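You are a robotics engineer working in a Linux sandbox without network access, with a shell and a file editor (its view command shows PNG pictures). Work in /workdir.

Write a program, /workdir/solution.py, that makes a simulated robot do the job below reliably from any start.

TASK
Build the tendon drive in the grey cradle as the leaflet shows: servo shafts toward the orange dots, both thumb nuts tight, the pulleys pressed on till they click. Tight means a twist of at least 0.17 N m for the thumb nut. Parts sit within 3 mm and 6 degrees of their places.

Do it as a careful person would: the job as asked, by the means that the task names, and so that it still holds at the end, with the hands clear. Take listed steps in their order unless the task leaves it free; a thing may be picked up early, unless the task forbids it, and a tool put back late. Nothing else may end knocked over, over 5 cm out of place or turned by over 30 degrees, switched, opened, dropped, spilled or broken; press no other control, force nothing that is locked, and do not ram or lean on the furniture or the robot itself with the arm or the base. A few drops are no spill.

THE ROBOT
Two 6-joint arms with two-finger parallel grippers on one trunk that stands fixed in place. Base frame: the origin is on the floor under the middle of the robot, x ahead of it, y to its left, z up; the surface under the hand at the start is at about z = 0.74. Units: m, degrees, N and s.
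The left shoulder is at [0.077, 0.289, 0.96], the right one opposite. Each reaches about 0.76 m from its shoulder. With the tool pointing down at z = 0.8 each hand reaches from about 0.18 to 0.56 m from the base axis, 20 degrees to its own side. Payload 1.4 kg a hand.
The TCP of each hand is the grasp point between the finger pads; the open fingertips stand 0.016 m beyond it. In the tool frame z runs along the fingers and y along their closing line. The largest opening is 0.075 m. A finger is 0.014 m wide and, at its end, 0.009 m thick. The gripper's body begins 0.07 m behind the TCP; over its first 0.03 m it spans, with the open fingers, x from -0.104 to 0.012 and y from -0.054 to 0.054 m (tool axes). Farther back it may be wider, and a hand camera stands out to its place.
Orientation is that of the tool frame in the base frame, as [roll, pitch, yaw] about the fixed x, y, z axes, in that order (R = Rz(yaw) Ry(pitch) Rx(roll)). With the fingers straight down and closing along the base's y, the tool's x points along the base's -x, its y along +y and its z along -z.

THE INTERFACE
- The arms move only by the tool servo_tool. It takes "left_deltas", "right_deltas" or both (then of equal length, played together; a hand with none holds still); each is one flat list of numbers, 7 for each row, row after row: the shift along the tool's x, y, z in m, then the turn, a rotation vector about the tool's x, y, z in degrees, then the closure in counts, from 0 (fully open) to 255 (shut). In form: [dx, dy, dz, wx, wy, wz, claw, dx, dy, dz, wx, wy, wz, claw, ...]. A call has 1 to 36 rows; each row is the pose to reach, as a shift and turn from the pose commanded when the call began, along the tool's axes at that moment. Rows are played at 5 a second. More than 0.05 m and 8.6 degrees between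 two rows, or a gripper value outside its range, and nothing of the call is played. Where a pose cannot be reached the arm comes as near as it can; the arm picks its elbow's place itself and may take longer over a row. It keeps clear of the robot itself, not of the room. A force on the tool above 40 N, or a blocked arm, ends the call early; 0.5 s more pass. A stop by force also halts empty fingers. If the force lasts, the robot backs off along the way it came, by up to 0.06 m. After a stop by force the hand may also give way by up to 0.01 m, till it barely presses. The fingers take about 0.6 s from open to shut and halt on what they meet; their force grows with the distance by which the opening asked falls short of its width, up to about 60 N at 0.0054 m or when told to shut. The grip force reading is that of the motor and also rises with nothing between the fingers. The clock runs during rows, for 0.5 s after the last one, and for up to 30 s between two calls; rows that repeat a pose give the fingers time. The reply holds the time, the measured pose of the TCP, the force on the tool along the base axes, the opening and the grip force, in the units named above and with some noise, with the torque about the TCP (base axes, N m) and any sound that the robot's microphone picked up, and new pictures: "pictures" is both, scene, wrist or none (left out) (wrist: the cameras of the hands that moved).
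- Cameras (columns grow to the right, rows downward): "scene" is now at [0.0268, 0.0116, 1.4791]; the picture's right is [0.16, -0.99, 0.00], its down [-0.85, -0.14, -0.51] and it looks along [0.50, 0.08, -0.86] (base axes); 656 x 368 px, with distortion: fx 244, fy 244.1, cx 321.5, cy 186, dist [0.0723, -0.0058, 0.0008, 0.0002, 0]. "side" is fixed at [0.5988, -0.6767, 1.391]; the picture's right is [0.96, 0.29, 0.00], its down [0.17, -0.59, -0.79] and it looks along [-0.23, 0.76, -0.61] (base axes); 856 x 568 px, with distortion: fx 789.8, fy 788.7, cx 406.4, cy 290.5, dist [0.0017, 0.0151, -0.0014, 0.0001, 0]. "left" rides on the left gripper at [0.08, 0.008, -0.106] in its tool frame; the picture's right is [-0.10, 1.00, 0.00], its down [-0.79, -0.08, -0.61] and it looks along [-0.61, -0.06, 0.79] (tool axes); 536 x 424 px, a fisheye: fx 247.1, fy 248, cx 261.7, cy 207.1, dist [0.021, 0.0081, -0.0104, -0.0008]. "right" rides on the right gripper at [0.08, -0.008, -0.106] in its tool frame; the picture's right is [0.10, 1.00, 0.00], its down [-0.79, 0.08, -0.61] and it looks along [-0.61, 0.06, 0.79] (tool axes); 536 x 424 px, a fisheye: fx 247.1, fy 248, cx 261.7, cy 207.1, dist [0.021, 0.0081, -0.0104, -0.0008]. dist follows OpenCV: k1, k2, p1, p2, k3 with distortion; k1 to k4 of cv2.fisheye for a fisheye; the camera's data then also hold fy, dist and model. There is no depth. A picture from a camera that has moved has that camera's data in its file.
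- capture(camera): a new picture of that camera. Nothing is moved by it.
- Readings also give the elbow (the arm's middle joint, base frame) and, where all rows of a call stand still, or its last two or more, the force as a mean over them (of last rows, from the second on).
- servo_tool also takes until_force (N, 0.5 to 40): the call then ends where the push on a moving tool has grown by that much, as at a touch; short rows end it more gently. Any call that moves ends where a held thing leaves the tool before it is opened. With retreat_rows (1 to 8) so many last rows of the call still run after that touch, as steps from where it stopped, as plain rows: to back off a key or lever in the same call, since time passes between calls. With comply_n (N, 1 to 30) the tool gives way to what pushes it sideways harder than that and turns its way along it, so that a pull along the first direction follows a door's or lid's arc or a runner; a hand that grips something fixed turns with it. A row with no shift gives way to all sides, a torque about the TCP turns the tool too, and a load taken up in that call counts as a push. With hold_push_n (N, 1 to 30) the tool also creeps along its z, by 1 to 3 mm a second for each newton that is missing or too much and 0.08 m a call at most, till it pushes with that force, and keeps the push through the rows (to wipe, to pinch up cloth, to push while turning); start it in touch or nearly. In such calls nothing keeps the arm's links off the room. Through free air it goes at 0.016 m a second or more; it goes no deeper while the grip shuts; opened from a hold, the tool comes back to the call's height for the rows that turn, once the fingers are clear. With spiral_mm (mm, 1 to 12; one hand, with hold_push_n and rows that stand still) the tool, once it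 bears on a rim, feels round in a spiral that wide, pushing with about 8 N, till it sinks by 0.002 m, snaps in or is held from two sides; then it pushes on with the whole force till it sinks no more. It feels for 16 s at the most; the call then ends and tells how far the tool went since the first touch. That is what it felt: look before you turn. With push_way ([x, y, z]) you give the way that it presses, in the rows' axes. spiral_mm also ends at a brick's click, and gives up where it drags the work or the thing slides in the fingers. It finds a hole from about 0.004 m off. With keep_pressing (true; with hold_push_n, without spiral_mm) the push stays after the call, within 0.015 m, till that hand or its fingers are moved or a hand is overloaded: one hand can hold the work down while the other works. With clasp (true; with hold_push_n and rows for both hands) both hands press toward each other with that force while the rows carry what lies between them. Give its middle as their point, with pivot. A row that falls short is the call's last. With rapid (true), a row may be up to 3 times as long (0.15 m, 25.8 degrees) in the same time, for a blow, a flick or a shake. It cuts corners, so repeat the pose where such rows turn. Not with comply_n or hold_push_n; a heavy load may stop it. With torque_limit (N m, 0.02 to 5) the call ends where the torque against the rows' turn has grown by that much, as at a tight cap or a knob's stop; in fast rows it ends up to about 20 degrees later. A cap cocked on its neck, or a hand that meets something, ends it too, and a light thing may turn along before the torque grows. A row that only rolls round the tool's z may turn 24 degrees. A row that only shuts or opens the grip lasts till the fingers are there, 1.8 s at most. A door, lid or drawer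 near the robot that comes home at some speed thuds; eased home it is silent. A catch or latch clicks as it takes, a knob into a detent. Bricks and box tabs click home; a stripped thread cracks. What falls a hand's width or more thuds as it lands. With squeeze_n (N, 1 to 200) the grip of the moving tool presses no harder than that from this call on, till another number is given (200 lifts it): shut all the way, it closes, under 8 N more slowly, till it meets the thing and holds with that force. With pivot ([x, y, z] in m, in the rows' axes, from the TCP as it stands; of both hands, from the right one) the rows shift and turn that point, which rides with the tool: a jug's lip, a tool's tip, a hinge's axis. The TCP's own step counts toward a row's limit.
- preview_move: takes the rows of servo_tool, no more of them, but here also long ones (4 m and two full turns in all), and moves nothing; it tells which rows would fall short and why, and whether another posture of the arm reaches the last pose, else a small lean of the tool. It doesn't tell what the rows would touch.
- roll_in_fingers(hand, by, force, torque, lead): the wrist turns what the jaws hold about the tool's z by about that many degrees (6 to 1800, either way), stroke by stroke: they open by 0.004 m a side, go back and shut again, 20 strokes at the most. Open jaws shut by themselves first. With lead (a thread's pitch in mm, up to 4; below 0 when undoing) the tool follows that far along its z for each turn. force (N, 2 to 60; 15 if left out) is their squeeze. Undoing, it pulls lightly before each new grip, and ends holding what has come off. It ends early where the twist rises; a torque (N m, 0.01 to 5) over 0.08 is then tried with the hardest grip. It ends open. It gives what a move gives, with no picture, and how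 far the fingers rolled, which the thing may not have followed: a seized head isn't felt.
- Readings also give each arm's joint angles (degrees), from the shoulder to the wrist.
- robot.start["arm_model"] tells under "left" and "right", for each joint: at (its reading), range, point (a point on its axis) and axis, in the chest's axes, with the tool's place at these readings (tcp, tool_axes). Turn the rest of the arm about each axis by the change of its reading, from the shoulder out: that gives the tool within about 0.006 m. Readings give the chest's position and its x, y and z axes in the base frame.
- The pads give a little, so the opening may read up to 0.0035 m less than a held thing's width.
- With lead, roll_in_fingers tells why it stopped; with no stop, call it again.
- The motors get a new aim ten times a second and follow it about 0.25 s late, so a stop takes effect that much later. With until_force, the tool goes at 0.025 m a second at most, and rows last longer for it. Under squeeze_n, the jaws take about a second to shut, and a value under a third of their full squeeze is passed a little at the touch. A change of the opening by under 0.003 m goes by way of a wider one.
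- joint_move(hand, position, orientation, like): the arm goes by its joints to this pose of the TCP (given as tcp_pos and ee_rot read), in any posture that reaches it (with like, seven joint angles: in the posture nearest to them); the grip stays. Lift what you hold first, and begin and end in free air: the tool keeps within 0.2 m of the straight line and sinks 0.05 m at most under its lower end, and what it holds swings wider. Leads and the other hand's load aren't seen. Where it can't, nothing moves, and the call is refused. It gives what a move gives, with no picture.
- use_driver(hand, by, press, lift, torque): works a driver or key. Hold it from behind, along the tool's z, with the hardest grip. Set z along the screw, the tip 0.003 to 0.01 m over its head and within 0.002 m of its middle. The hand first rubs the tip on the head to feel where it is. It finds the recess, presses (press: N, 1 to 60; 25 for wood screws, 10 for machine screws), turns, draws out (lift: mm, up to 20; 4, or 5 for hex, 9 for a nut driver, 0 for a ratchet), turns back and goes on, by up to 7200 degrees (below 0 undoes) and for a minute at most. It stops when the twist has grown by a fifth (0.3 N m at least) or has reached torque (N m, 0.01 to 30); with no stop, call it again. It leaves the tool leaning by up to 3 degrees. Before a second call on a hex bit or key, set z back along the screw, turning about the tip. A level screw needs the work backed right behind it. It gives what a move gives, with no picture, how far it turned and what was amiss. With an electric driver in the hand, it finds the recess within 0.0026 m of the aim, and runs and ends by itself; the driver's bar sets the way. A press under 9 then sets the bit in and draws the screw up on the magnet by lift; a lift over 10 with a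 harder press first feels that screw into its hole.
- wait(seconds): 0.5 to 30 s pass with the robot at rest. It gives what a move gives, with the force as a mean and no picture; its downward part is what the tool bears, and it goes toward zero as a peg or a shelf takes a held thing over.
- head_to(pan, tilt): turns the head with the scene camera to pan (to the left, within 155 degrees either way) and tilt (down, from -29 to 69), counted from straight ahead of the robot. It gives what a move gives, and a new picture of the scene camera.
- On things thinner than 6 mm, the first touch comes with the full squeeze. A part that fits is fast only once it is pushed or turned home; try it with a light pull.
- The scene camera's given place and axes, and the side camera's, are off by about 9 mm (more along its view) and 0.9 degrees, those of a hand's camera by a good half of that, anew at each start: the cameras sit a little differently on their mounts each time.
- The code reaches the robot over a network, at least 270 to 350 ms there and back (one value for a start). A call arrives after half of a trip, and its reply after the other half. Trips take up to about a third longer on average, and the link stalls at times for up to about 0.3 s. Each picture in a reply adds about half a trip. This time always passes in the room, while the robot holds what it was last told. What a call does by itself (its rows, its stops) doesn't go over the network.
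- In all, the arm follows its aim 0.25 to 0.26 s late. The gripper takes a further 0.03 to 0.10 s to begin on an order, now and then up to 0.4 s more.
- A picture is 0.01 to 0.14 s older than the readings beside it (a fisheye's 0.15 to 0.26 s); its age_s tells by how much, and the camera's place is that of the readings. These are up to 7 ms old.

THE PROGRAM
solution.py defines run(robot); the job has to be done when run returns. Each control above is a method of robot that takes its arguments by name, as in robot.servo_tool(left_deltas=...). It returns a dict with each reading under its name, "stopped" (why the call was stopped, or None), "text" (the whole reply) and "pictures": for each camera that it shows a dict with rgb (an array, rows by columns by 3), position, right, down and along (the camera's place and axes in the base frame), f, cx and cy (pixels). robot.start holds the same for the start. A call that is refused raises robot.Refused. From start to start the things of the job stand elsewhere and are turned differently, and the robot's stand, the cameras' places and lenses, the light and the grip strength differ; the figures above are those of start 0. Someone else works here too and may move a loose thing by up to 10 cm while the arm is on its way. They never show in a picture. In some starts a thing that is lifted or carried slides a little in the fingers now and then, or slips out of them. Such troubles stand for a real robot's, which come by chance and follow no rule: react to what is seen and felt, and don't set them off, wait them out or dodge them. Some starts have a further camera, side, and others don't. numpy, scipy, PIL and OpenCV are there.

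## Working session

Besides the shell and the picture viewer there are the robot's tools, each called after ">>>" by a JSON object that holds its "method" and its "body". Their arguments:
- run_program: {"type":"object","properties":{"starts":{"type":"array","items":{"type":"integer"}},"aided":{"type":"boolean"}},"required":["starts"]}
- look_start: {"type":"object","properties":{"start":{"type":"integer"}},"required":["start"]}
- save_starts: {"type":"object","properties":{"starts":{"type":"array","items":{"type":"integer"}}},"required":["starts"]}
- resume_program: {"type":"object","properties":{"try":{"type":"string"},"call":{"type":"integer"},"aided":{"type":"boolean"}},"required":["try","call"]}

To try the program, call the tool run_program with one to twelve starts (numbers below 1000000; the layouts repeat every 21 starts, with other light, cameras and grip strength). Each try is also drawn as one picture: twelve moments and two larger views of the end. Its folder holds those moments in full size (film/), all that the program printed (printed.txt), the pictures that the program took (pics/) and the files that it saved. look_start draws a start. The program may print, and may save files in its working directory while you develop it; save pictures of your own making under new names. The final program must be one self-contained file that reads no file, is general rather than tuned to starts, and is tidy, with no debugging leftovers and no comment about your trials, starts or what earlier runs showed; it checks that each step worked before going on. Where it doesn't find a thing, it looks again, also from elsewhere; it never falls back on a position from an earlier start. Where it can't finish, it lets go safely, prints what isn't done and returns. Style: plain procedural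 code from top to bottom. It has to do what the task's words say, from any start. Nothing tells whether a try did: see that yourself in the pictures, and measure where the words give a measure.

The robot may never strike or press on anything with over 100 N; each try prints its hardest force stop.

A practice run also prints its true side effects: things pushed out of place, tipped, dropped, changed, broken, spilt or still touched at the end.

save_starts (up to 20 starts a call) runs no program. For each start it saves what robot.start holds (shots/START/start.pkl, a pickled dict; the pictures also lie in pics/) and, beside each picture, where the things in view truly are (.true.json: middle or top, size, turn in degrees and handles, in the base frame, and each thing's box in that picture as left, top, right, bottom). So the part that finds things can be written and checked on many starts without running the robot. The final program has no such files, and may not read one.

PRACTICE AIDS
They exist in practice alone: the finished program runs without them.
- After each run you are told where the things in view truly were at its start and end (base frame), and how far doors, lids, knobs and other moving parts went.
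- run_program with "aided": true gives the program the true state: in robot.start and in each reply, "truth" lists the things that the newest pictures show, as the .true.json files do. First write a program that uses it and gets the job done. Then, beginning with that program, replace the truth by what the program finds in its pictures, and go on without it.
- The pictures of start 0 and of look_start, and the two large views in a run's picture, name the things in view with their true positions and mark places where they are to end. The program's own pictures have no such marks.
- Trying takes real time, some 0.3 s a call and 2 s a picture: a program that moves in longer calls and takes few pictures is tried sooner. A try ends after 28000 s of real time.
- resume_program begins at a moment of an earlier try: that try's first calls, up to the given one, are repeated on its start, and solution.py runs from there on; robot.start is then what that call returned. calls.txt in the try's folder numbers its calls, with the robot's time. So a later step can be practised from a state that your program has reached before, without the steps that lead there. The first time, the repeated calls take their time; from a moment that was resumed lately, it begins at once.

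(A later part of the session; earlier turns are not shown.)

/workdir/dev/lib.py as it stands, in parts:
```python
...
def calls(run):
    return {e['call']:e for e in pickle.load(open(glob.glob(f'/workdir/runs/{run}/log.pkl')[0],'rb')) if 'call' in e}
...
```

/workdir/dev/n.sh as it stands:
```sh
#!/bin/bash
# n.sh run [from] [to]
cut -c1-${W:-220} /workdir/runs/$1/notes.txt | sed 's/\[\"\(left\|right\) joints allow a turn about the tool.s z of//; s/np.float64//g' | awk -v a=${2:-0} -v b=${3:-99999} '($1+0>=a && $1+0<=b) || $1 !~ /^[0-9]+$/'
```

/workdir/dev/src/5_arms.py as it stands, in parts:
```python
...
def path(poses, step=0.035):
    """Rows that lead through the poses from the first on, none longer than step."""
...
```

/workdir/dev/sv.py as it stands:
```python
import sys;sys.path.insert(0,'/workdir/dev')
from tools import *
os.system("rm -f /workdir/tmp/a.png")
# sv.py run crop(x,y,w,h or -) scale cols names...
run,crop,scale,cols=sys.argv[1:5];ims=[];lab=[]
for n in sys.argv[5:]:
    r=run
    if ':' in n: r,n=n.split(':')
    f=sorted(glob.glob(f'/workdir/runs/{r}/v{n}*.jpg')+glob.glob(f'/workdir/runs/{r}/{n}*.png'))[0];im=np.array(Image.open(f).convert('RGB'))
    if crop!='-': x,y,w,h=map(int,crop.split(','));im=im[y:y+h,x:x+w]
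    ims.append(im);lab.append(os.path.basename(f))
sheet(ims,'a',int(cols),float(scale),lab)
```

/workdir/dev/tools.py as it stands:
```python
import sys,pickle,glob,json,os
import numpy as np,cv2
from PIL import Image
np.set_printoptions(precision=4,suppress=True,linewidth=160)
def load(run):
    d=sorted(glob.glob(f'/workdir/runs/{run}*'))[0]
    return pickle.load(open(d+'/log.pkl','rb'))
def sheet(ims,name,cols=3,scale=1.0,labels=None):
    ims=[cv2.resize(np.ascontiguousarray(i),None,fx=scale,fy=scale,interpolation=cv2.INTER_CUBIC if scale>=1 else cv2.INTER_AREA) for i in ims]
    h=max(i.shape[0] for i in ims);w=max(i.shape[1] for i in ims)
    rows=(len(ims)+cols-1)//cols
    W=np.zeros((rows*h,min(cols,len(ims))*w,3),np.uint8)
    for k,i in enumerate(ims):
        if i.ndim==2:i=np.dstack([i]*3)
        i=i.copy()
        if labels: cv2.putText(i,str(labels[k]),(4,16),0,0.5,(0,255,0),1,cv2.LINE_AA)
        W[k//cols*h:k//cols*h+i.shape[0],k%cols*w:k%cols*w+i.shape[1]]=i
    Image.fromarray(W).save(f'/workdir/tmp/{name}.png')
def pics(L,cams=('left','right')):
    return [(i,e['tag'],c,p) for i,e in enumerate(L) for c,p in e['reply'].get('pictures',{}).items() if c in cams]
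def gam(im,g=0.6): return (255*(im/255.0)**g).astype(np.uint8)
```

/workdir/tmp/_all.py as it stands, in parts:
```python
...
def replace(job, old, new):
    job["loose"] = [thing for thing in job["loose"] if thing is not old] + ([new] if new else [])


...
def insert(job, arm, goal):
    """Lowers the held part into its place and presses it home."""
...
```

>>> {"method": "run_program", "body": {"starts": [15,13,18,2,6,7], "aided": true}}

```text
start 15: the program ran to its end; ended at 1241 s after 663 calls; force stops 0; side effects: none; picture: runs/022_start15/film.png
truly, at the start (base frame, m): servo middle [0.333, 0.161, 0.765], turned -169.0 degrees; servo middle [0.508, 0.256, 0.765], turned 58.0 degrees; servo middle [0.35, 0.312, 0.765], turned -156.0 degrees; clamp plate middle [0.575, 0.0, 0.756], turned -89.0 degrees; thumb nut middle [0.52, 0.153, 0.746], turned -7.0 degrees; thumb nut middle [0.441, 0.197, 0.746], turned 149.0 degrees; tendon pulley middle [0.364, -0.111, 0.747], turned -64.0 degrees; tendon pulley middle [0.402, -0.252, 0.747], turned -78.0 degrees; tendon pulley middle [0.48, -0.119, 0.747], turned -133.0 degrees; plate rest middle [0.575, 0.0, 0.747], turned -89.0 degrees
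truly, at the end (base frame, m): servo middle [0.436, 0.012, 0.771], turned -90.0 degrees; servo middle [0.436, 0.05, 0.771], turned 90.0 degrees; servo middle [0.436, 0.088, 0.771], turned -90.0 degrees; clamp plate middle [0.436, 0.05, 0.785], turned -90.0 degrees; thumb nut middle [0.436, -0.035, 0.794], turned 34.0 degrees; thumb nut middle [0.436, 0.135, 0.794], turned 27.0 degrees; tendon pulley middle [0.426, 0.05, 0.796], turned -25.0 degrees; tendon pulley middle [0.446, 0.012, 0.796], turned 137.0 degrees; tendon pulley middle [0.446, 0.088, 0.796], turned -83.0 degrees; folded orange t-shirt middle [0.466, -0.487, 0.792], turned -90.0 degrees
the plate is not where it was
the plate is not where it was
the plate is not where it was
the left arm did not get there: stopped in row 8 (left hand): the held thing left the tool; the commanded pose is now the measured one
the pulley is not where it was
calls 663 sim 1241.2 real 939 cpu 84

start 13: the program ran to its end; ended at 439 s after 193 calls; force stops 0; side effects: none; picture: runs/022_start13/film.png
truly, at the start (base frame, m): servo middle [0.572, 0.128, 0.765], turned 153.0 degrees; servo middle [0.492, 0.204, 0.765], turned -37.0 degrees; servo middle [0.29, 0.012, 0.765], turned 103.0 degrees; clamp plate middle [0.501, 0.052, 0.756], turned -88.0 degrees; thumb nut middle [0.286, -0.176, 0.746], turned -29.0 degrees; thumb nut middle [0.335, -0.148, 0.746], turned -166.0 degrees; tendon pulley middle [0.415, -0.208, 0.747], turned -69.0 degrees; tendon pulley middle [0.325, 0.179, 0.747], turned 150.0 degrees; tendon pulley middle [0.369, -0.099, 0.747], turned -3.0 degrees; plate rest middle [0.501, 0.052, 0.747], turned -88.0 degrees; folded orange t-shirt middle [0.416, -0.487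, 0.792], turned -90.0 degrees; folded orange t-shirt middle [0.416, -0.492, 0.771], turned -89.0 degrees; folded orange t-shirt middle [0.416, -0.487, 0.75], turned -91.0 degrees
truly, at the end (base frame, m): servo middle [0.572, 0.128, 0.765], turned 153.0 degrees; servo middle [0.386, 0.088, 0.771], turned -90.0 degrees; servo middle [0.386, 0.012, 0.771], turned -90.0 degrees; clamp plate middle [0.501, 0.052, 0.756], turned -88.0 degrees; thumb nut middle [0.286, -0.176, 0.746], turned -29.0 degrees; thumb nut middle [0.335, -0.148, 0.746], turned -166.0 degrees; tendon pulley middle [0.415, -0.208, 0.747], turned -69.0 degrees; tendon pulley middle [0.325, 0.179, 0.747], turned 150.0 degrees; tendon pulley middle [0.369, -0.099, 0.747], turned -3.0 degrees; folded orange t-shirt middle [0.416, -0.487, 0.792], turned -90.0 degrees; folded orange t-shirt middle [0.416, -0.492, 0.771], turned -89.0 degrees
the servo is not where it was
the servo is not where it was
the servo is not where it was
the right arm did not get there: out of reach
the servo is not where it was
not done: servo
calls 193 sim 438.4 real 320 cpu 63

start 18: the program ran to its end; ended at 1274 s after 636 calls; force stops 0; side effects: none; picture: runs/022_start18/film.png
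truly, at the start (base frame, m): servo middle [0.325, 0.252, 0.765], turned -5.0 degrees; servo middle [0.4, 0.349, 0.765], turned -145.0 degrees; servo middle [0.583, 0.294, 0.765], turned 161.0 degrees; clamp plate middle [0.51, 0.067, 0.756], turned -88.0 degrees; thumb nut middle [0.405, -0.07, 0.746], turned -76.0 degrees; thumb nut middle [0.281, 0.13, 0.746], turned -138.0 degrees; tendon pulley middle [0.358, -0.153, 0.747], turned -65.0 degrees; tendon pulley middle [0.661, -0.049, 0.747], turned 136.0 degrees; tendon pulley middle [0.578, -0.045, 0.747], turned -81.0 degrees; folded orange t-shirt middle [0.416, -0.437, 0.792], turned -90.0 degrees; folded orange t-shirt middle [0.416, -0.442, 0.771], turned -89.0 degrees; folded orange t-shirt middle [0.416, -0.437, 0.75], turned -91.0 degrees; plate rest middle [0.51, 0.067, 0.747], turned -88.0 degrees
truly, at the end (base frame, m): servo middle [0.386, 0.1, 0.771], turned 90.0 degrees; servo middle [0.386, 0.138, 0.771], turned -90.0 degrees; servo middle [0.386, 0.062, 0.771], turned -90.0 degrees; clamp plate middle [0.387, 0.101, 0.785], turned -90.0 degrees; thumb nut middle [0.386, 0.185, 0.794], turned 173.0 degrees; thumb nut middle [0.386, 0.015, 0.794], turned 151.0 degrees; tendon pulley middle [0.376, 0.1, 0.796], turned 133.0 degrees; tendon pulley middle [0.396, 0.138, 0.796], turned 107.0 degrees; tendon pulley middle [0.391, 0.064, 0.8], turned -3.0 degrees; folded orange t-shirt middle [0.416, -0.437, 0.792], turned -90.0 degrees; folded orange t-shirt middle [0.416, -0.442, 0.771], turned -89.0 degrees; folded orange t-shirt middle [0.416, -0.437, 0.75], turned -91.0 degrees
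the nut is not where it was
the nut is not where it was
the nut is not where it was
the nut is not where it was
calls 636 sim 1273.9 real 965 cpu 101

start 2: the program ran to its end; ended at 1294 s after 665 calls; force stops 0; side effects: none; picture: runs/022_start2/film.png
truly, at the start (base frame, m): servo middle [0.511, 0.019, 0.765], turned 23.0 degrees; servo middle [0.324, 0.02, 0.765], turned 157.0 degrees; servo middle [0.404, 0.173, 0.765], turned -60.0 degrees; clamp plate middle [0.581, 0.0, 0.756], turned -90.0 degrees; thumb nut middle [0.583, -0.151, 0.746], turned -154.0 degrees; thumb nut middle [0.644, 0.072, 0.746], turned -24.0 degrees; tendon pulley middle [0.371, -0.158, 0.747], turned -128.0 degrees; tendon pulley middle [0.585, -0.268, 0.747], turned 123.0 degrees; tendon pulley middle [0.52, 0.157, 0.747], turned -56.0 degrees; plate rest middle [0.581, 0.0, 0.747], turned -90.0 degrees
truly, at the end (base frame, m): servo middle [0.436, -0.038, 0.771], turned -90.0 degrees; servo middle [0.436, 0.0, 0.771], turned 90.0 degrees; servo middle [0.436, 0.038, 0.771], turned -90.0 degrees; clamp plate middle [0.436, 0.0, 0.785], turned -90.0 degrees; thumb nut middle [0.436, -0.085, 0.794], turned -58.0 degrees; thumb nut middle [0.436, 0.085, 0.794], turned 34.0 degrees; tendon pulley middle [0.446, -0.038, 0.796], turned 54.0 degrees; tendon pulley middle [0.426, 0.0, 0.796], turned -146.0 degrees; tendon pulley middle [0.446, 0.038, 0.796], turned 105.0 degrees
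the nut is not where it was
the nut is not where it was
the nut is not where it was
calls 665 sim 1293.4 real 981 cpu 104

start 6: the program ran to its end; ended at 630 s after 297 calls; force stops 0; side effects: none; picture: runs/022_start6/film.png
truly, at the start (base frame, m): servo middle [0.399, 0.368, 0.765], turned 11.0 degrees; servo middle [0.307, 0.319, 0.765], turned 135.0 degrees; servo middle [0.293, 0.233, 0.765], turned 122.0 degrees; clamp plate middle [0.563, 0.197, 0.756], turned -59.0 degrees; thumb nut middle [0.312, -0.043, 0.746], turned 44.0 degrees; thumb nut middle [0.607, -0.086, 0.746], turned 130.0 degrees; tendon pulley middle [0.317, 0.017, 0.747], turned 169.0 degrees; tendon pulley middle [0.583, 0.053, 0.747], turned -4.0 degrees; tendon pulley middle [0.455, -0.047, 0.747], turned 16.0 degrees; folded orange t-shirt middle [0.416, -0.387, 0.792], turned -90.0 degrees; folded orange t-shirt middle [0.417, -0.392, 0.771], turned -89.0 degrees; folded orange t-shirt middle [0.416, -0.386, 0.75], turned -91.0 degrees; plate rest middle [0.563, 0.197, 0.747], turned -59.0 degrees
truly, at the end (base frame, m): servo middle [0.386, 0.15, 0.771], turned 90.0 degrees; servo middle [0.386, 0.112, 0.771], turned -90.0 degrees; servo middle [0.386, 0.188, 0.771], turned -90.0 degrees; clamp plate middle [0.385, 0.15, 0.785], turned -90.0 degrees; thumb nut middle [0.312, -0.043, 0.746], turned 44.0 degrees; thumb nut middle [0.607, -0.086, 0.746], turned 130.0 degrees; tendon pulley middle [0.317, 0.017, 0.747], turned 169.0 degrees; tendon pulley middle [0.583, 0.053, 0.747], turned -4.0 degrees; tendon pulley middle [0.455, -0.047, 0.747], turned 16.0 degrees; folded orange t-shirt middle [0.416, -0.387, 0.792], turned -90.0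 degrees; folded orange t-shirt middle [0.417, -0.392, 0.771], turned -89.0 degrees; folded orange t-shirt middle [0.416, -0.386, 0.75], turned -91.0 degrees
the nut is not where it was
the nut is not where it was
the nut is not where it was
the nut is not where it was
the nut is not where it was
the nut is not where it was
not done: nut
calls 297 sim 629.6 real 449 cpu 71

start 7: the program ran to its end; ended at 790 s after 368 calls; force stops 0; side effects: none; picture: runs/022_start7/film.png
truly, at the start (base frame, m): servo middle [0.332, -0.008, 0.765], turned -157.0 degrees; servo middle [0.502, 0.229, 0.765], turned 70.0 degrees; servo middle [0.637, 0.238, 0.765], turned -57.0 degrees; clamp plate middle [0.542, 0.094, 0.756], turned -72.0 degrees; thumb nut middle [0.558, -0.039, 0.746], turned 88.0 degrees; thumb nut middle [0.662, -0.011, 0.746], turned -4.0 degrees; tendon pulley middle [0.61, -0.222, 0.747], turned 61.0 degrees; tendon pulley middle [0.457, -0.239, 0.747], turned 163.0 degrees; tendon pulley middle [0.455, -0.152, 0.747], turned 171.0 degrees; plate rest middle [0.542, 0.094, 0.747], turned -72.0 degrees
truly, at the end (base frame, m): servo middle [0.436, 0.0, 0.771], turned 90.0 degrees; servo middle [0.436, 0.038, 0.771], turned -90.0 degrees; servo middle [0.436, -0.038, 0.771], turned -90.0 degrees; clamp plate middle [0.436, 0.001, 0.785], turned -90.0 degrees; thumb nut middle [0.436, -0.085, 0.794], turned 48.0 degrees; thumb nut middle [0.311, 0.19, 0.746], turned 62.0 degrees; tendon pulley middle [0.61, -0.222, 0.747], turned 61.0 degrees; tendon pulley middle [0.457, -0.239, 0.747], turned 163.0 degrees; tendon pulley middle [0.455, -0.152, 0.747], turned 171.0 degrees; plate rest middle [0.542, 0.094,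 0.747], turned -72.0 degrees
the left arm did not get there: stopped in row 5 (left hand): the held thing left the tool; the commanded pose is now the measured one
    build(job)
    ~~~~~^^^^^
  File "solution.py", line 1252, in build
    recover(job)
    ~~~~~~~^^^^^
  File "solution.py", line 1231, in recover
    view = look(arm)  # dev
  File "solution.py", line 820, in look
    play(arm, [aim_of(arm)], pictures="wrist")
    ~~~~^^^^^^^^^^^^^^^^^^^^^^^^^^^^^^^^^^^^^^
  File "solution.py", line 733, in play
    raise Setback(f"the {hand} arm did not get there: {reply['stopped'] or 'out of reach'}")
<run_path>.Setback: the left arm did not get there: stopped in row 1 (left hand): the held thing left the tool; the commanded pose is now the measured one

calls 368 sim 789.8 real 586 cpu 75
```

```bash
cd /workdir; cat > dev/s.py <<'E'
import sys,glob,re
# s.py run : one line per move
for f in sorted(glob.glob(f'/workdir/runs/{sys.argv[1]}*/notes.txt')):
    print('==',f.split('/')[3]);line=''
    last=None
    for l in open(f):
        l=re.sub(r'\s+',' ',l.replace('[ ','[')).strip();w=l.split(' ')
        if len(w)<3 or not w[0].isdigit(): continue
        k=w[2]
        if k=='MOVE': last=re.sub(r' width \S+','',' '.join(w[3:])).replace('left','L').replace('right','R').replace('tilt ','t').replace('cost ','c').replace('. ',' ').replace('.]',']');last=w[0]+' '+re.sub(r'(-> \S+) \[.*\] \S+',r'\1',last)
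        elif k in('inspect','sight'): line+=' %s%s'%(k[0],w[3])
        elif k=='table': line+=' T'+w[3]
        elif k=='gripped': line+=' g'+w[3]
        elif k=='landed': line+=' L'+l.split(']')[0].split(' ')[-1]
        elif k=='pressed': line+=' P'+l.split(']')[0].split(' ')[-1]+('!' if 'click' in l else '')
        elif k=='stroke': line+='.' if 'False' in l else '|'
        elif k=='twists' and len(sys.argv)>2: line+=' '+' '.join(w[3:]).replace(', ',',')
        elif k in('check','SETBACK','set'):
            print(last,line,k[:5],' '.join(w[3:]).split('] ')[0][:70] if k!='SETBACK' else ' '.join(w[3:])[-60:] if 'stopped' not in l else l[l.index('):')+2:][:30]);line='';last=w[0]
E
python3 dev/s.py 022 t | cut -c1-330 | awk '!(/check/ && /servo|plate/ && !/L.*L.*L/)'
```

```text
== 022_start13
58 servo [284 3] -168 L t5 -> None c9.6  i0.88 s0.89 s0.56 g53.3 set down [-1.1 0.2 -3.9]
80 servo [351 266] -60 L t0 -> 0 c1.7  i0.82 s0.78 s0.82 g19.1 L19.9 L12.4 P-0.1 check 0.81 [0. -0.9 0.1
114 servo [568 123] -117 R t50 -> None c14.1  i0.78 s0.73 s0.19 SETBA the servo is not where it was
129 servo [567 123] -117 R t50 -> None c14.1  i0.78 s0.78 s0.25 SETBA the servo is not where it was
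144 servo [568 123] -117 R t50 -> None c14.3  i0.78 s0.76 s0.4 SETBA the servo is not where it was
167 servo [565 124] -118 R t50 -> None c14.1  i0.79 i0.8 SETBA the right arm did not get there: out of reach
182 servo [567 122] -117 R t50 -> None c14.1  i0.79 s0.8 s0.26 SETBA the servo is not where it was
== 022_start15
120 plate [578 -10] 0 R t50 -> 0 c10.4  i0.98 s0.59 s0.43 SETBA the plate is not where it was
137 plate [578 -11] 0 R t50 -> 0 c10.4  i0.98 s0.63 s0.4 SETBA the plate is not where it was
154 plate [578 -11] 0 R t50 -> 0 c10.4  i0.98 s0.7 s0.42 SETBA the plate is not where it was
170 plate [578 -11] 0 R t50 -> 0 c10.4  i0.98 s0.71 s0.49 g45.2 L16.4 L17.5 L P check 0.94 [0.6 2.4 -0.2
218 nut [448 188] 0 L t0 -> 1 c3.9  i0.95 s0.95 T-1.3 s0.75 g23.1 L8.8 L16.8 L14.3 L6.6 P6.1 [0.13,0.02,0.03,0.03,0.01] [166,0,0,0,0,0]...........| [0.1,0.22,0.3,0.36] [36,36,36,31,27] check 0.94 [0.4 0.3 0.2
375 nut [526 144] 0 L t10 -> 0 c4.8  i0.88 s0.84 T0.3 s0.58 g23.4 SETBA  the held thing left the tool;
400 nut [509 102] 0 L t10 -> 0 c5.8  i0.88 s0.85 T0.2 s0.66 g23.7 L P6.2 [0.03,0.04,0.04,0.05,0.05] [43,0,0,0,0,0]...........| [0.17,0.18,0.15,0.21,0.24,0.23,0.28,0.29,0.31,0.26,0.29] [81,77,74,74,72,67,62,56,51,45,40,34] check 0.77 [-0. 0.2 -0. 
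545 pulley [399 -262] 0 R t0 -> 1 c1.9  i0.98 s0.0 SETBA the pulley is not where it was
555 pulley [365 -119] 0 R t0 -> 1 c2.0  i0.96 s0.93 T0.3 s0.78 g26.9 L0.2 P-4.3! check 0.88 [-0.2 -0.6 -0. 
587 pulley [419 -349] 0 R t0 -> 0 c2.0  i0.9 s0.95 T-0.7 s0.68 g26.8 L1.2 P-3.5! check 0.87 [-0.3 0.4 -0.3
623 pulley [480 -129] 0 R t20 -> 2 c4.2  i0.96 s0.88 T-0.9 s0.58 g26.7 L6.8 P2.5 L0.5 P-3.6! check 0.96 [-0.2 -0.4 -0.4
== 022_start18
58 servo [418 345] -56 L t0 -> 2 c5.7  i0.84 s0.81 s0.76 g18.9 L15.8 L19.8 L12.5 P0.7 check 0.73 [-0.1 -0.6 -0. 
101 servo [608 288] -111 L t35 -> None c14.0  i0.74 s0.68 s0.57 g19.3 set down [-3.3 0.4 -3.6]
186 nut [296 127] 0 L t0 -> 0 c2.9  i0.9 s0.85 T0.8 s0.36 SETBA the nut is not where it was
201 nut [295 127] 0 L t0 -> 0 c2.9  i0.92 s0.88 T0.6 s0.41 SETBA the nut is not where it was
217 nut [296 127] 0 L t0 -> 0 c2.9  i0.9 s0.86 T1.0 s0.35 SETBA the nut is not where it was
233 nut [295 127] 0 L t0 -> 0 c2.9  i0.93 s0.87 T0.6 s0.39 SETBA the nut is not where it was
249 nut [296 127] 0 L t0 -> 0 c2.9  i0.91 s0.88 T0.7 s0.46 g24.1 L7.8 P7.7 [0.01,0.03,0.02,0.05,0.08] [-68,0,0,0,0,0]..........| [0.25,0.33] [159,156,150] check 0.94 [-0.1 0.3 0.1
374 nut [418 -82] 0 L t0 -> 1 c3.7  i0.89 s0.93 T5.5 s0.59 g23.1 L6.9 P5.6 [0.11,-0.01,0.04,0.03,0.06] [174,0,0,0,0,0]..........| [0.19,0.2,0.22,0.23,0.19,0.2,0.2,0.23,0.23,0.25,0.33] [-140,-144,-150,-156,-161,-162,-162,-165,-170,-176,179,173] check 0.8 [0.2 0.3 0.2
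511 pulley [369 -159] 0 R t0 -> 1 c2.2  i0.95 s0.94 T-1.1 s0.73 g26.7 L1.3 P-2.5! check 0.84 [0.3 0.5 -0.1
545 pulley [589 -53] 0 R t25 -> 0 c5.2  i0.96 s0.94 T-0.7 s0.62 g27.0 L2.2 P-0.2 check 0.28 [-3.7 0.3 1.9
581 pulley [672 -58] -1 R t45 -> None c10.8  i0.93 s0.75 T-1.2 s0.55 g26.9 set down [2.7 6.5 2.3]
608 pulley [322 233] 80 L t0 -> 2 c1.6  i0.88 s0.84 T0.5 s0.52 g26.9 L2.9 P2.1! check 0.88 [0.1 0.1 -0.1
== 022_start2
88 servo [505 25] 113 L t15 -> None c12.9  i0.73 s0.76 s0.74 g18.9 set down [-0.2 1.9 -1.1]
142 plate [581 7] 1 L t50 -> 0 c10.4  i0.89 s0.91 s0.68 g45.0 L16.2 L L16.4 L16.6 L16.2 L16.6 L16.3 L16.9 L10.5 P-0.7 check 0.91 [-0.6 -0. 0.6
219 nut [578 -142] 0 R t0 -> 0 c4.0  i0.85 s0.87 T-0.8 s0.01 SETBA the nut is not where it was
235 nut [585 -199] 0 R t0 -> 0 c3.6  i0.87 s0.89 T-0.8 s0.45 SETBA the nut is not where it was
254 nut [585 -199] 0 R t0 -> 0 c3.6  i0.87 s0.89 T-1.1 s0.43 SETBA the nut is not where it was
270 nut [585 -199] 0 R t0 -> 0 c3.6  i0.86 s0.91 T-1.3 s0.49 g23.9 L10.3 L11.8 L6.7 P5.9 [0.08,0.02,0.05,0.05,0.05] [81,0,0,0,0,0]..........| [0.21,0.38] [-49,-53,-58] check 0.91 [-0. 0.2 0.1
404 nut [638 81] 0 L t40 -> None c11.7  i0.8 s0.73 T-0.9 s0.5 g23.6 set down [-1.7 -0.1 -2.9]
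430 nut [377 259] 0 L t0 -> 1 c2.8  i0.83 s0.97 T-1.6 s0.76 g23.6 L6.4 P5.2 [0.07,0.01,0.06,0.1,0.08] [43,0,0,0,0,0]..........| [0.12,0.16,0.23,0.21,0.22,0.26,0.26,0.27,0.27,0.27,0.3] [85,84,83,78,73,67,62,56,51,45,40,34] check 0.78 [0.2 0.2 0.1
572 pulley [365 -154] 0 R t0 -> 0 c1.7  i0.95 s0.91 T-1.0 s0.61 g26.8 L-0.1 P-3.9! check 0.92 [0.4 -0.1 -0.2
605 pulley [510 166] 0 L t0 -> 2 c1.8  i0.94 s0.98 T-1.8 s0.76 g26.2 L0.1 P! check 0.87 [0.5 0.4 -0.4
636 pulley [581 -259] 0 R t15 -> 1 c3.6  i0.97 s0.96 T-0.4 s0.52 g26.4 L1.2 P-2.4! check 0.96 [0.4 -0.3 -0.3
== 022_start6
56 servo [287 235] -147 L t0 -> None c11.9  i0.68 s0.59 s0.74 g19.0 set down [-3. 0.7 -1.6]
111 servo [300 325] -134 L t0 -> None c12.0  i0.81 s0.81 s0.79 g19.2 set down [-1.5 1.4 -0.6]
199 nut [306 -42] 0 L t0 -> 1 c2.8  i0.9 s0.93 T0.8 s0.3 SETBA the nut is not where it was
216 nut [306 -43] 0 L t0 -> 1 c2.8  i0.95 s0.93 T0.8 s0.29 SETBA the nut is not where it was
232 nut [306 -42] 0 L t0 -> 1 c2.8  i0.95 s0.91 T0.5 s0.27 SETBA the nut is not where it was
248 nut [306 -42] 0 L t0 -> 1 c2.8  i0.93 s0.92 T0.3 s0.26 SETBA the nut is not where it was
265 nut [306 -42] 0 L t0 -> 1 c2.8  i0.95 s0.88 T0.7 s0.25 SETBA the nut is not where it was
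282 nut [306 -42] 0 L t0 -> 1 c2.8  i0.93 s0.95 T0.9 s0.31 SETBA the nut is not where it was
== 022_start7
59 servo [666 212] 31 L t40 -> None c13.9  i0.9 s0.85 s0.71 g19.3 set down [4.1 -3.6 0.1]
111 servo [526 209] 158 L t5 -> None c13.3  i0.83 s0.79 s0.79 g19.1 set down [-1.4 0.4 -1.4]
196 nut [570 -63] 0 R t20 -> 0 c6.0  i0.93 s0.87 T0.3 s0.62 g24.0 L6.9 P6.5 [0.02,0.01,0.02,0.07,0.04] [-163,0,0,0,0,0]...........| [0.27,0.32,0.4] [61,57,52,48] check 0.96 [-0. 0.1 0.1
329 nut [677 -42] 0 R t45 -> None c12.1  i1.0 s0.8 T0.1 s0.57 g23.7 set down [2.3 3.6 2.9]
355 nut [351 194] 100 L t0 -> 1 c2.9  i0.84 s0.64 T-2.4 s0.47 g23.3 SETBA  the held thing left the tool;
```

```bash
cd /workdir; ls runs/022_start6 | grep "^v20" | tr '\n' ' '; ls runs/022_start13 | grep "^v1[12]" | tr '\n' ' ';  ls runs/022_start2 | grep "^v1[4-9]" | tr '\n' ' '; ls runs/022_start18 | grep "^v5[4-7]" | tr '\n' ' '; dev/n.sh 022_start2 142 200 | grep "load\|landed\|work" | cut -c1-150 | head -24;  dev/n.sh 022_start18 550 578 | grep -v settled| cut -c1-150; dev/n.sh 022_start13 160 175 | grep SHORT
```

```text
v201_sight.jpg v207_sight.jpg v208_setback.jpg v111_survey.jpg v114_inspect.jpg v116_sight.jpg v119_sight.jpg v120_setback.jpg v126_survey.jpg v129_inspect.jpg v140_survey.jpg v142_inspect.jpg v144_sight.jpg v150_sight.jpg v166_stuck.jpg v174_stuck.jpg v179_stuck.jpg v184_stuck.jpg v189_stuck.jpg v195_stuck.jpg v543_survey.jpg v545_inspect.jpg v547_sight.jpg v554_sight.jpg v576_check.jpg v579_survey.jpg 158 332s     work 0.71 [-0.3 -0.2  0.2] [ 0.  -0.1  0.2]
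158 332s     load [0.36, 0.14, 0.11] [-0.   0.  -0.2] [ 0.4  0.1 -0.1] gap 45.0 ERR [0.2 4.4 1.2] true [-2.  -2.  79.5] tilt 1
160 335s     work 0.63 [-0.8 -1.2  0.7] [-0.1 -0.1 -0.1]
160 335s     load [0.57, 0.26, 0.12] [-0.1  0.  -0.3] [ 0.3  0.1 -0.1] gap 45.0 ERR [0.1 4.7 1.2] true [-1.  -4.  65.5] tilt 0
165 344s     landed [ 0.9  0.8 16.2] [ 0.1 -0.2 -0. ] F [1.0, 0.0, 4.5] 
166 345s     work 0.6 [ 0.8 -0.2  1. ] [ 0.  -0.   0.1]
166 345s     load [0.57] [-0.6  0.1  0. ] [ 0.1 -0.1 -0.1] gap 45.0 ERR [0.6 4.9 1. ] true [ 1.  -4.  59.5] tilt 0
173 356s     landed [ 2.5 -1.8 18. ] [-0.5 -0.6  0. ] F [1.4, 0.5, 2.5] 
174 358s     work 0.62 [ 0.4  0.7 -0. ] [ 0. -0.  0.]
174 358s     load [0.28] [ 2.8 -0.   0.2] [0.1 0.3 0. ] gap 45.0 ERR [-0.2  2.  -0.2] true [ 3.  -6.  59.5] tilt 1
178 366s     landed [-0.8 -0.5 16.4] [-0.3 -0.1 -0.1] F [-0.8, 0.7, 1.9] 
179 367s     work 0.61 [ 0.4  0.2 -0.1] [-0.1  0.   0.1]
179 367s     load [0.26] [ 3.1 -0.1  0.3] [-0.3  0.3  0.1] gap 45.0 ERR [ 0.5  1.7 -0. ] true [-1.  -5.  59.5] tilt 0
183 375s     landed [ 1.9 -0.2 16.6] [-0.2 -0.6  0. ] F [-0.2, -0.6, 2.3] 
184 376s     work 0.62 [-0.5 -0.4 -0.2] [ 0.1  0.  -0.1]
184 376s     load [0.22] [ 0.7 -0.   0.1] [-0.  -0.3 -0. ] gap 45.0 ERR [ 0.3  3.8 -0.2] true [ 1.  -5.  59.5] tilt 0
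188 384s     landed [ 0.6 -0.3 16.2] [-0.2 -0.2  0.2] F [2.0, -0.2, 1.5] 
189 385s     work 0.61 [-0.   0.1  0. ] [-0.  -0.   0.1]
189 385s     load [0.2] [ 0.2 -0.   0. ] [-0.  -0.2  0. ] gap 45.0 ERR [-0.4  4.7 -0. ] true [ 1.  -5.  59.5] tilt 0
194 395s     landed [ 0.1 -1.  16.6] [-0.1 -0.4 -0.1] F [4.4, 0.0, 0.0] 
195 396s     work 0.61 [ 0.4  0.4 -0. ] [ 0. -0. -0.]
195 396s     load [0.22] [ 0.8 -0.   0.1] [ 0.  -0.4 -0. ] gap 45.0 ERR [-0.1  4.4  0. ] true [ 1.  -5.  59.5] tilt 0
199 404s     landed [ 1.2  0.6 16.3] [-0.1 -0.4  0.4] F [-1.0, 1.0, 1.9] 
200 405s     work 0.61 [-0.3 -0.   0.1] [-0. -0. -0.]
552 1092s     table -0.7 [0.7, 1.3, 4.4]
554 1094s   sight 0.62 [-0.1  0.5  0. ] 1.1 ERR [0.2 1.4 0. ] true [ 193. -145.    0.] tilt 0
559 1102s   gripped 27.0 28.1 28.8 [ 1.9 -1.   2.8]
560 1104s CHECKPOINT held
563 1112s     work 0.61 [ 0.8 -1.1 -0.5] [ 0.1 -0.  -0.1]
563 1112s     load [0.02, 0.01, 0.01] [-0.1  0.  -1.4] [-0.  -0.2 -0. ] gap 27.0 ERR [ 0.4 -2.  -5.6] true [ 12. -38.  80.] tilt 1
565 1115s     work 0.57 [ 0.2 -0.4  0.3] [0.1 0.  0. ]
565 1115s     load [0.01, 0.01, 0.08] [-0.1 -0.  -1.2] [-0.  -0.2  0. ] gap 27.0 ERR [-0.4 -2.3 -4.7] true [ 10. -37.  68.] tilt 1
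569 1121s     lined [ 0.  -0.2 11. ] [-0.1 -0.1 -0. ] F [0.7, -0.7, -0.9] click
571 1125s     landed [-0.3 -1.3  2.2] [ 0.1  0.2 -0. ] F [-2.5, -2.6, 3.1] 
572 1129s     pressed [-1.3 -2.3 -0.2] [ 0.2  0.5 -0.1] F [1.0, 0.7, 18.1] 
576 1135s     work 0.73 [-1.2  1.2 -0. ] [-0.   0.   0.2]
576 1135s   check 0.28 [-3.7  0.3  1.9] [-1.5  0.8 -0.1] ERR [ 4. -2. -4.] true [  6. -36.  53.] tilt 27
576 1135s     yaw None
576 1135s CHECKPOINT pulley
168 383s     SHORT 67.9 6.5 : [130.0, -100.0]"]
```

```bash
cd /workdir; python3 dev/sv.py 022_start6 280,130,520,460 0.8 3 207 022_start13:119 022_start2:166 022_start18:554 022_start18:576 022_start2:150; python3 - <<'E'
import sys;sys.path.insert(0,'/workdir/dev')
from lib import *
C=calls('022_start13');r=C[168]['reply'];print([l for l in r['text'].split('\n') if 'reach' in l],r['right_joint angles'],C[167]['reply']['right_joint angles'])
C=calls('022_start18')
for n in range(552,561): r=C[n]['reply'];print(n,r['right_tcp_pos'],r['right_ee_rot'],r['right_finger_gap'])
E
dev/n.sh 022_start18 553 560 | cut -c1-100
```

```text
['right hand out of reach, approached as far as the arm can: row 19 (row 19: the arm would meet the other arm; short by 0.031 m and 3.0 degrees)'] [29.5, 48.6, 0.0, 55.7, 28.1, 72.6, -16.2] [0.1, -26.5, 0.0, 90.6, 77.8, 90.0, 0.1]
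552 [0.5757, -0.0507, 0.7551] [179.2, 23.0, -147.9] 0.0414
553 [0.576, -0.0507, 0.7578] [179.2, 22.9, -147.8] 0.0414
554 [0.5762, -0.0507, 0.7582] [179.2, 23.0, -147.8] 0.0414
555 [0.5778, -0.049, 0.7592] [179.3, 23.4, -149.1] 0.0414
556 [0.5771, -0.0509, 0.7562] [179.2, 23.3, -149.2] 0.0414
557 [0.5759, -0.049, 0.7558] [179.1, 23.0, -148.9] 0.0414
558 [0.5777, -0.0514, 0.7556] [179.1, 23.4, -149.3] 0.0414
559 [0.5787, -0.0507, 0.7596] [179.4, 23.6, -149.3] 0.027
560 [0.5775, -0.0522, 0.8083] [179.3, 22.9, -149.4] 0.027
554 1094s   sight 0.62 [-0.1  0.5  0. ] 1.1 ERR [0.2 1.4 0. ] true [ 193. -145.    0.] tilt 0
558 1100s     settled 4 [ 1.  -1.7 -1.2] 0.22
559 1102s   gripped 27.0 28.1 28.8 [ 1.9 -1.   2.8]
560 1104s CHECKPOINT held
```

View /workdir/tmp/a.png

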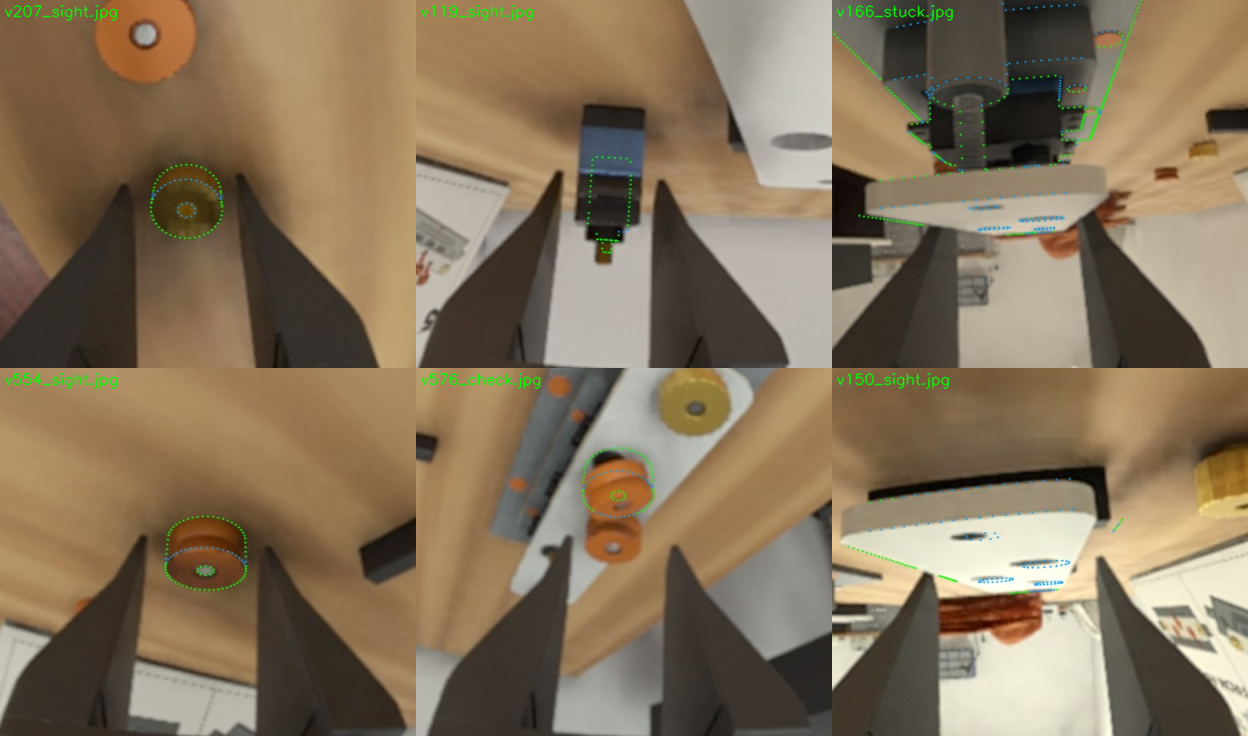

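```bash
cd /workdir; dev/n.sh 022_start2 142 157 | grep "sight\|inspect\|gripped" | cut -c1-150; dev/n.sh 022_start15 118 215 | grep "sight\|inspect\|gripped\|load\|landed\|pressed" | cut -c1-150 | tail -13; dev/n.sh 022_start7 360 380 | grep -v settled | cut -c1-200 | head; dev/n.sh 022_start15 383 392 | grep -v settled | cut -c1-200|head -5;  python3 - <<'E'
import sys;sys.path.insert(0,'/workdir/dev')
from lib import *
for run,rng in (('022_start7',range(365,369)),('022_start15',range(385,392))):
  C=calls(run)
  for n in rng: r=C[n]['reply'];print(n,r['time_s'],r['left_tcp_pos'],r['left_finger_gap'],r['left_grip_force'],[l for l in r['text'].split('\n') if 'heard' in l or 'stopped' in l], len(C[n]['words'].get('left_deltas',[]))//7,[(t['centre'],t['tilt']) for t in r.get('truth',[]) if 'nut' in t['name']] if C[n]['words'].get('pictures') else '')
E
```

```text
142 306s   inspect 0.89 [ 4.7 -1.5  0. ] 0
144 310s   sight 0.91 [-5.  -0.1 -0. ] 0.1 ERR [ 2.7 -1.5  1. ] true [145.    0.   13.5] tilt 0
150 318s   sight 0.68 [ 1.8  6.  -0. ] 0.3 ERR [4.6 4.5 1. ] true [145.    0.   13.5] tilt 0
155 326s   gripped 45.0 46.8 33.0 [-1.   0.7 -2.4]
161 334s   sight 0.42 [ 4.8 -4.  -0. ] 3.7 ERR [ 3.8 -5.5  1. ] true [139.  -50.   13.5] tilt 0
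170 355s   inspect 0.98 [-6.   2.4 -2.5] 0
172 358s   sight 0.71 [ 0.1 -2.9 -0. ] 0.3 ERR [-1.2 -1.5  1. ] true [139.  -50.   13.5] tilt 0
177 366s   sight 0.49 [ 2.3 -1.4 -0. ] 0.2 ERR [ 1.1 -2.8  1. ] true [139.  -50.   13.5] tilt 0
182 373s   gripped 45.2 46.8 27.7 [-2.1 -0.6 -4.9]
185 379s     load [0.4, 0.15, 0.06] [-0.  -0.   0.2] [-0.   0.2  0. ] gap 45.2 ERR [ 0.4 -3.3  1.1] true [-1.  -2.  80.5] tilt 1
187 383s     load [0.38, 0.16, 0.07] [-0.  -0.   0.2] [-0.   0.2  0. ] gap 45.2 ERR [ 0.5 -2.7  0.4] true [-1.   0.  64.5] tilt 0
192 392s     landed [ 1.6  0.2 16.4] [-0.1 -0.5 -0.2] F [-1.7, -0.2, 3.2] 
193 393s     load [0.36] [-0.6 -0.   0. ] [ 0.   0.3 -0. ] gap 45.2 ERR [ 0.3 -3.1  0.6] true [ 1.   4.  59.5] tilt 1
200 404s     landed [ 1.1 -0.1 17.5] [ 0.1 -0.3 -0.2] F [1.5, 1.2, 4.4] 
201 406s     load [0.28] [ 0.9 -0.   0.1] [-0.   0.8  0. ] gap 45.2 ERR [ 0.5 -2.5 -0.4] true [ 0.   4.  59.5] tilt 1
208 418s     landed [-0.7 -2.  13. ] [-0.6 -0.2 -0.1] F [0.8, -0.2, 2.2] 
209 420s     pressed [-0.7 -2.6 -1. ] [-0.5  0.  -0.3] F [-3.1, -2.7, 7.1] 
361 778s     table -2.4 [1.0, -0.7, 1.3]
363 781s   sight 0.47 [-0.5 -1.  -0. ] 1.5 ERR [-1.8  1.5  0.5] true [-106.   204.    -0.5] tilt 0
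366 786s   gripped 23.3 24.4 29.2 [-0.4  1.5 -0.6]
367 789s     SHORT 2.5 0.1 ['stopped in row 5 (left hand): the held thing left the tool; the commanded pose is now the measured one']
367 789s SETBACK the left arm did not get there: stopped in row 5 (left hand): the held thing left the tool; the commanded pose is now the measured one
368 790s     SHORT 0.4 0.1 ['stopped in row 1 (left hand): the held thing left the tool; the commanded pose is now the measured one']
368 790s Traceback (most recent call last):
  File "solution.py", line 1248, in build
    move_next(job, kind)
    ~~~~~~~~~^^^^^^^^^^^
384 727s   sight 0.58 [-0.1  0.3 -0. ] 0.4 ERR [-1.5  1.9  0.5] true [ 84.  103.   -0.5] tilt 0
389 734s   gripped 23.4 24.4 28.6 [-0.6  0.8 -1.3]
390 736s CHECKPOINT held
391 738s     SHORT 137.1 46.5 ['stopped in row 8 (left hand): the held thing left the tool; the commanded pose is now the measured one']
391 738s SETBACK the left arm did not get there: stopped in row 8 (left hand): the held thing left the tool; the commanded pose is now the measured one
365 783.7 [0.3318, 0.2159, 0.7581] 0.039 0.0 [] 2 
366 785.8 [0.3316, 0.217, 0.7573] 0.0233 29.2 [] 2 
367 788.8 [0.3304, 0.2176, 0.8088] 0.0002 11.9 ['stopped in row 5 (left hand): the held thing left the tool; the commanded pose is now the measured one'] 5 
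368 789.8 [0.3305, 0.2172, 0.8089] 0.0002 11.4 ['stopped in row 1 (left hand): the held thing left the tool; the commanded pose is now the measured one'] 1 [([0.436, -0.085, 0.794], 0), ([0.311, 0.19, 0.746], 0)]
385 728.1 [0.5166, 0.1534, 0.7595] 0.0386 0.0 [] 2 
386 729.3 [0.5209, 0.1521, 0.7623] 0.0386 0.1 [] 2 
387 730.6 [0.5177, 0.1522, 0.7577] 0.0386 0.0 [] 2 
388 731.8 [0.5173, 0.1537, 0.758] 0.0386 0.1 [] 2 
389 733.8 [0.5175, 0.1536, 0.7582] 0.0234 28.6 [] 2 
390 735.6 [0.515, 0.1532, 0.8045] 0.0234 28.6 [] 5 
391 737.9 [0.4963, 0.087, 0.8373] 0.0 44.7 ['stopped in row 8 (left hand): the held thing left the tool; the commanded pose is now the measured one'] 18 
```

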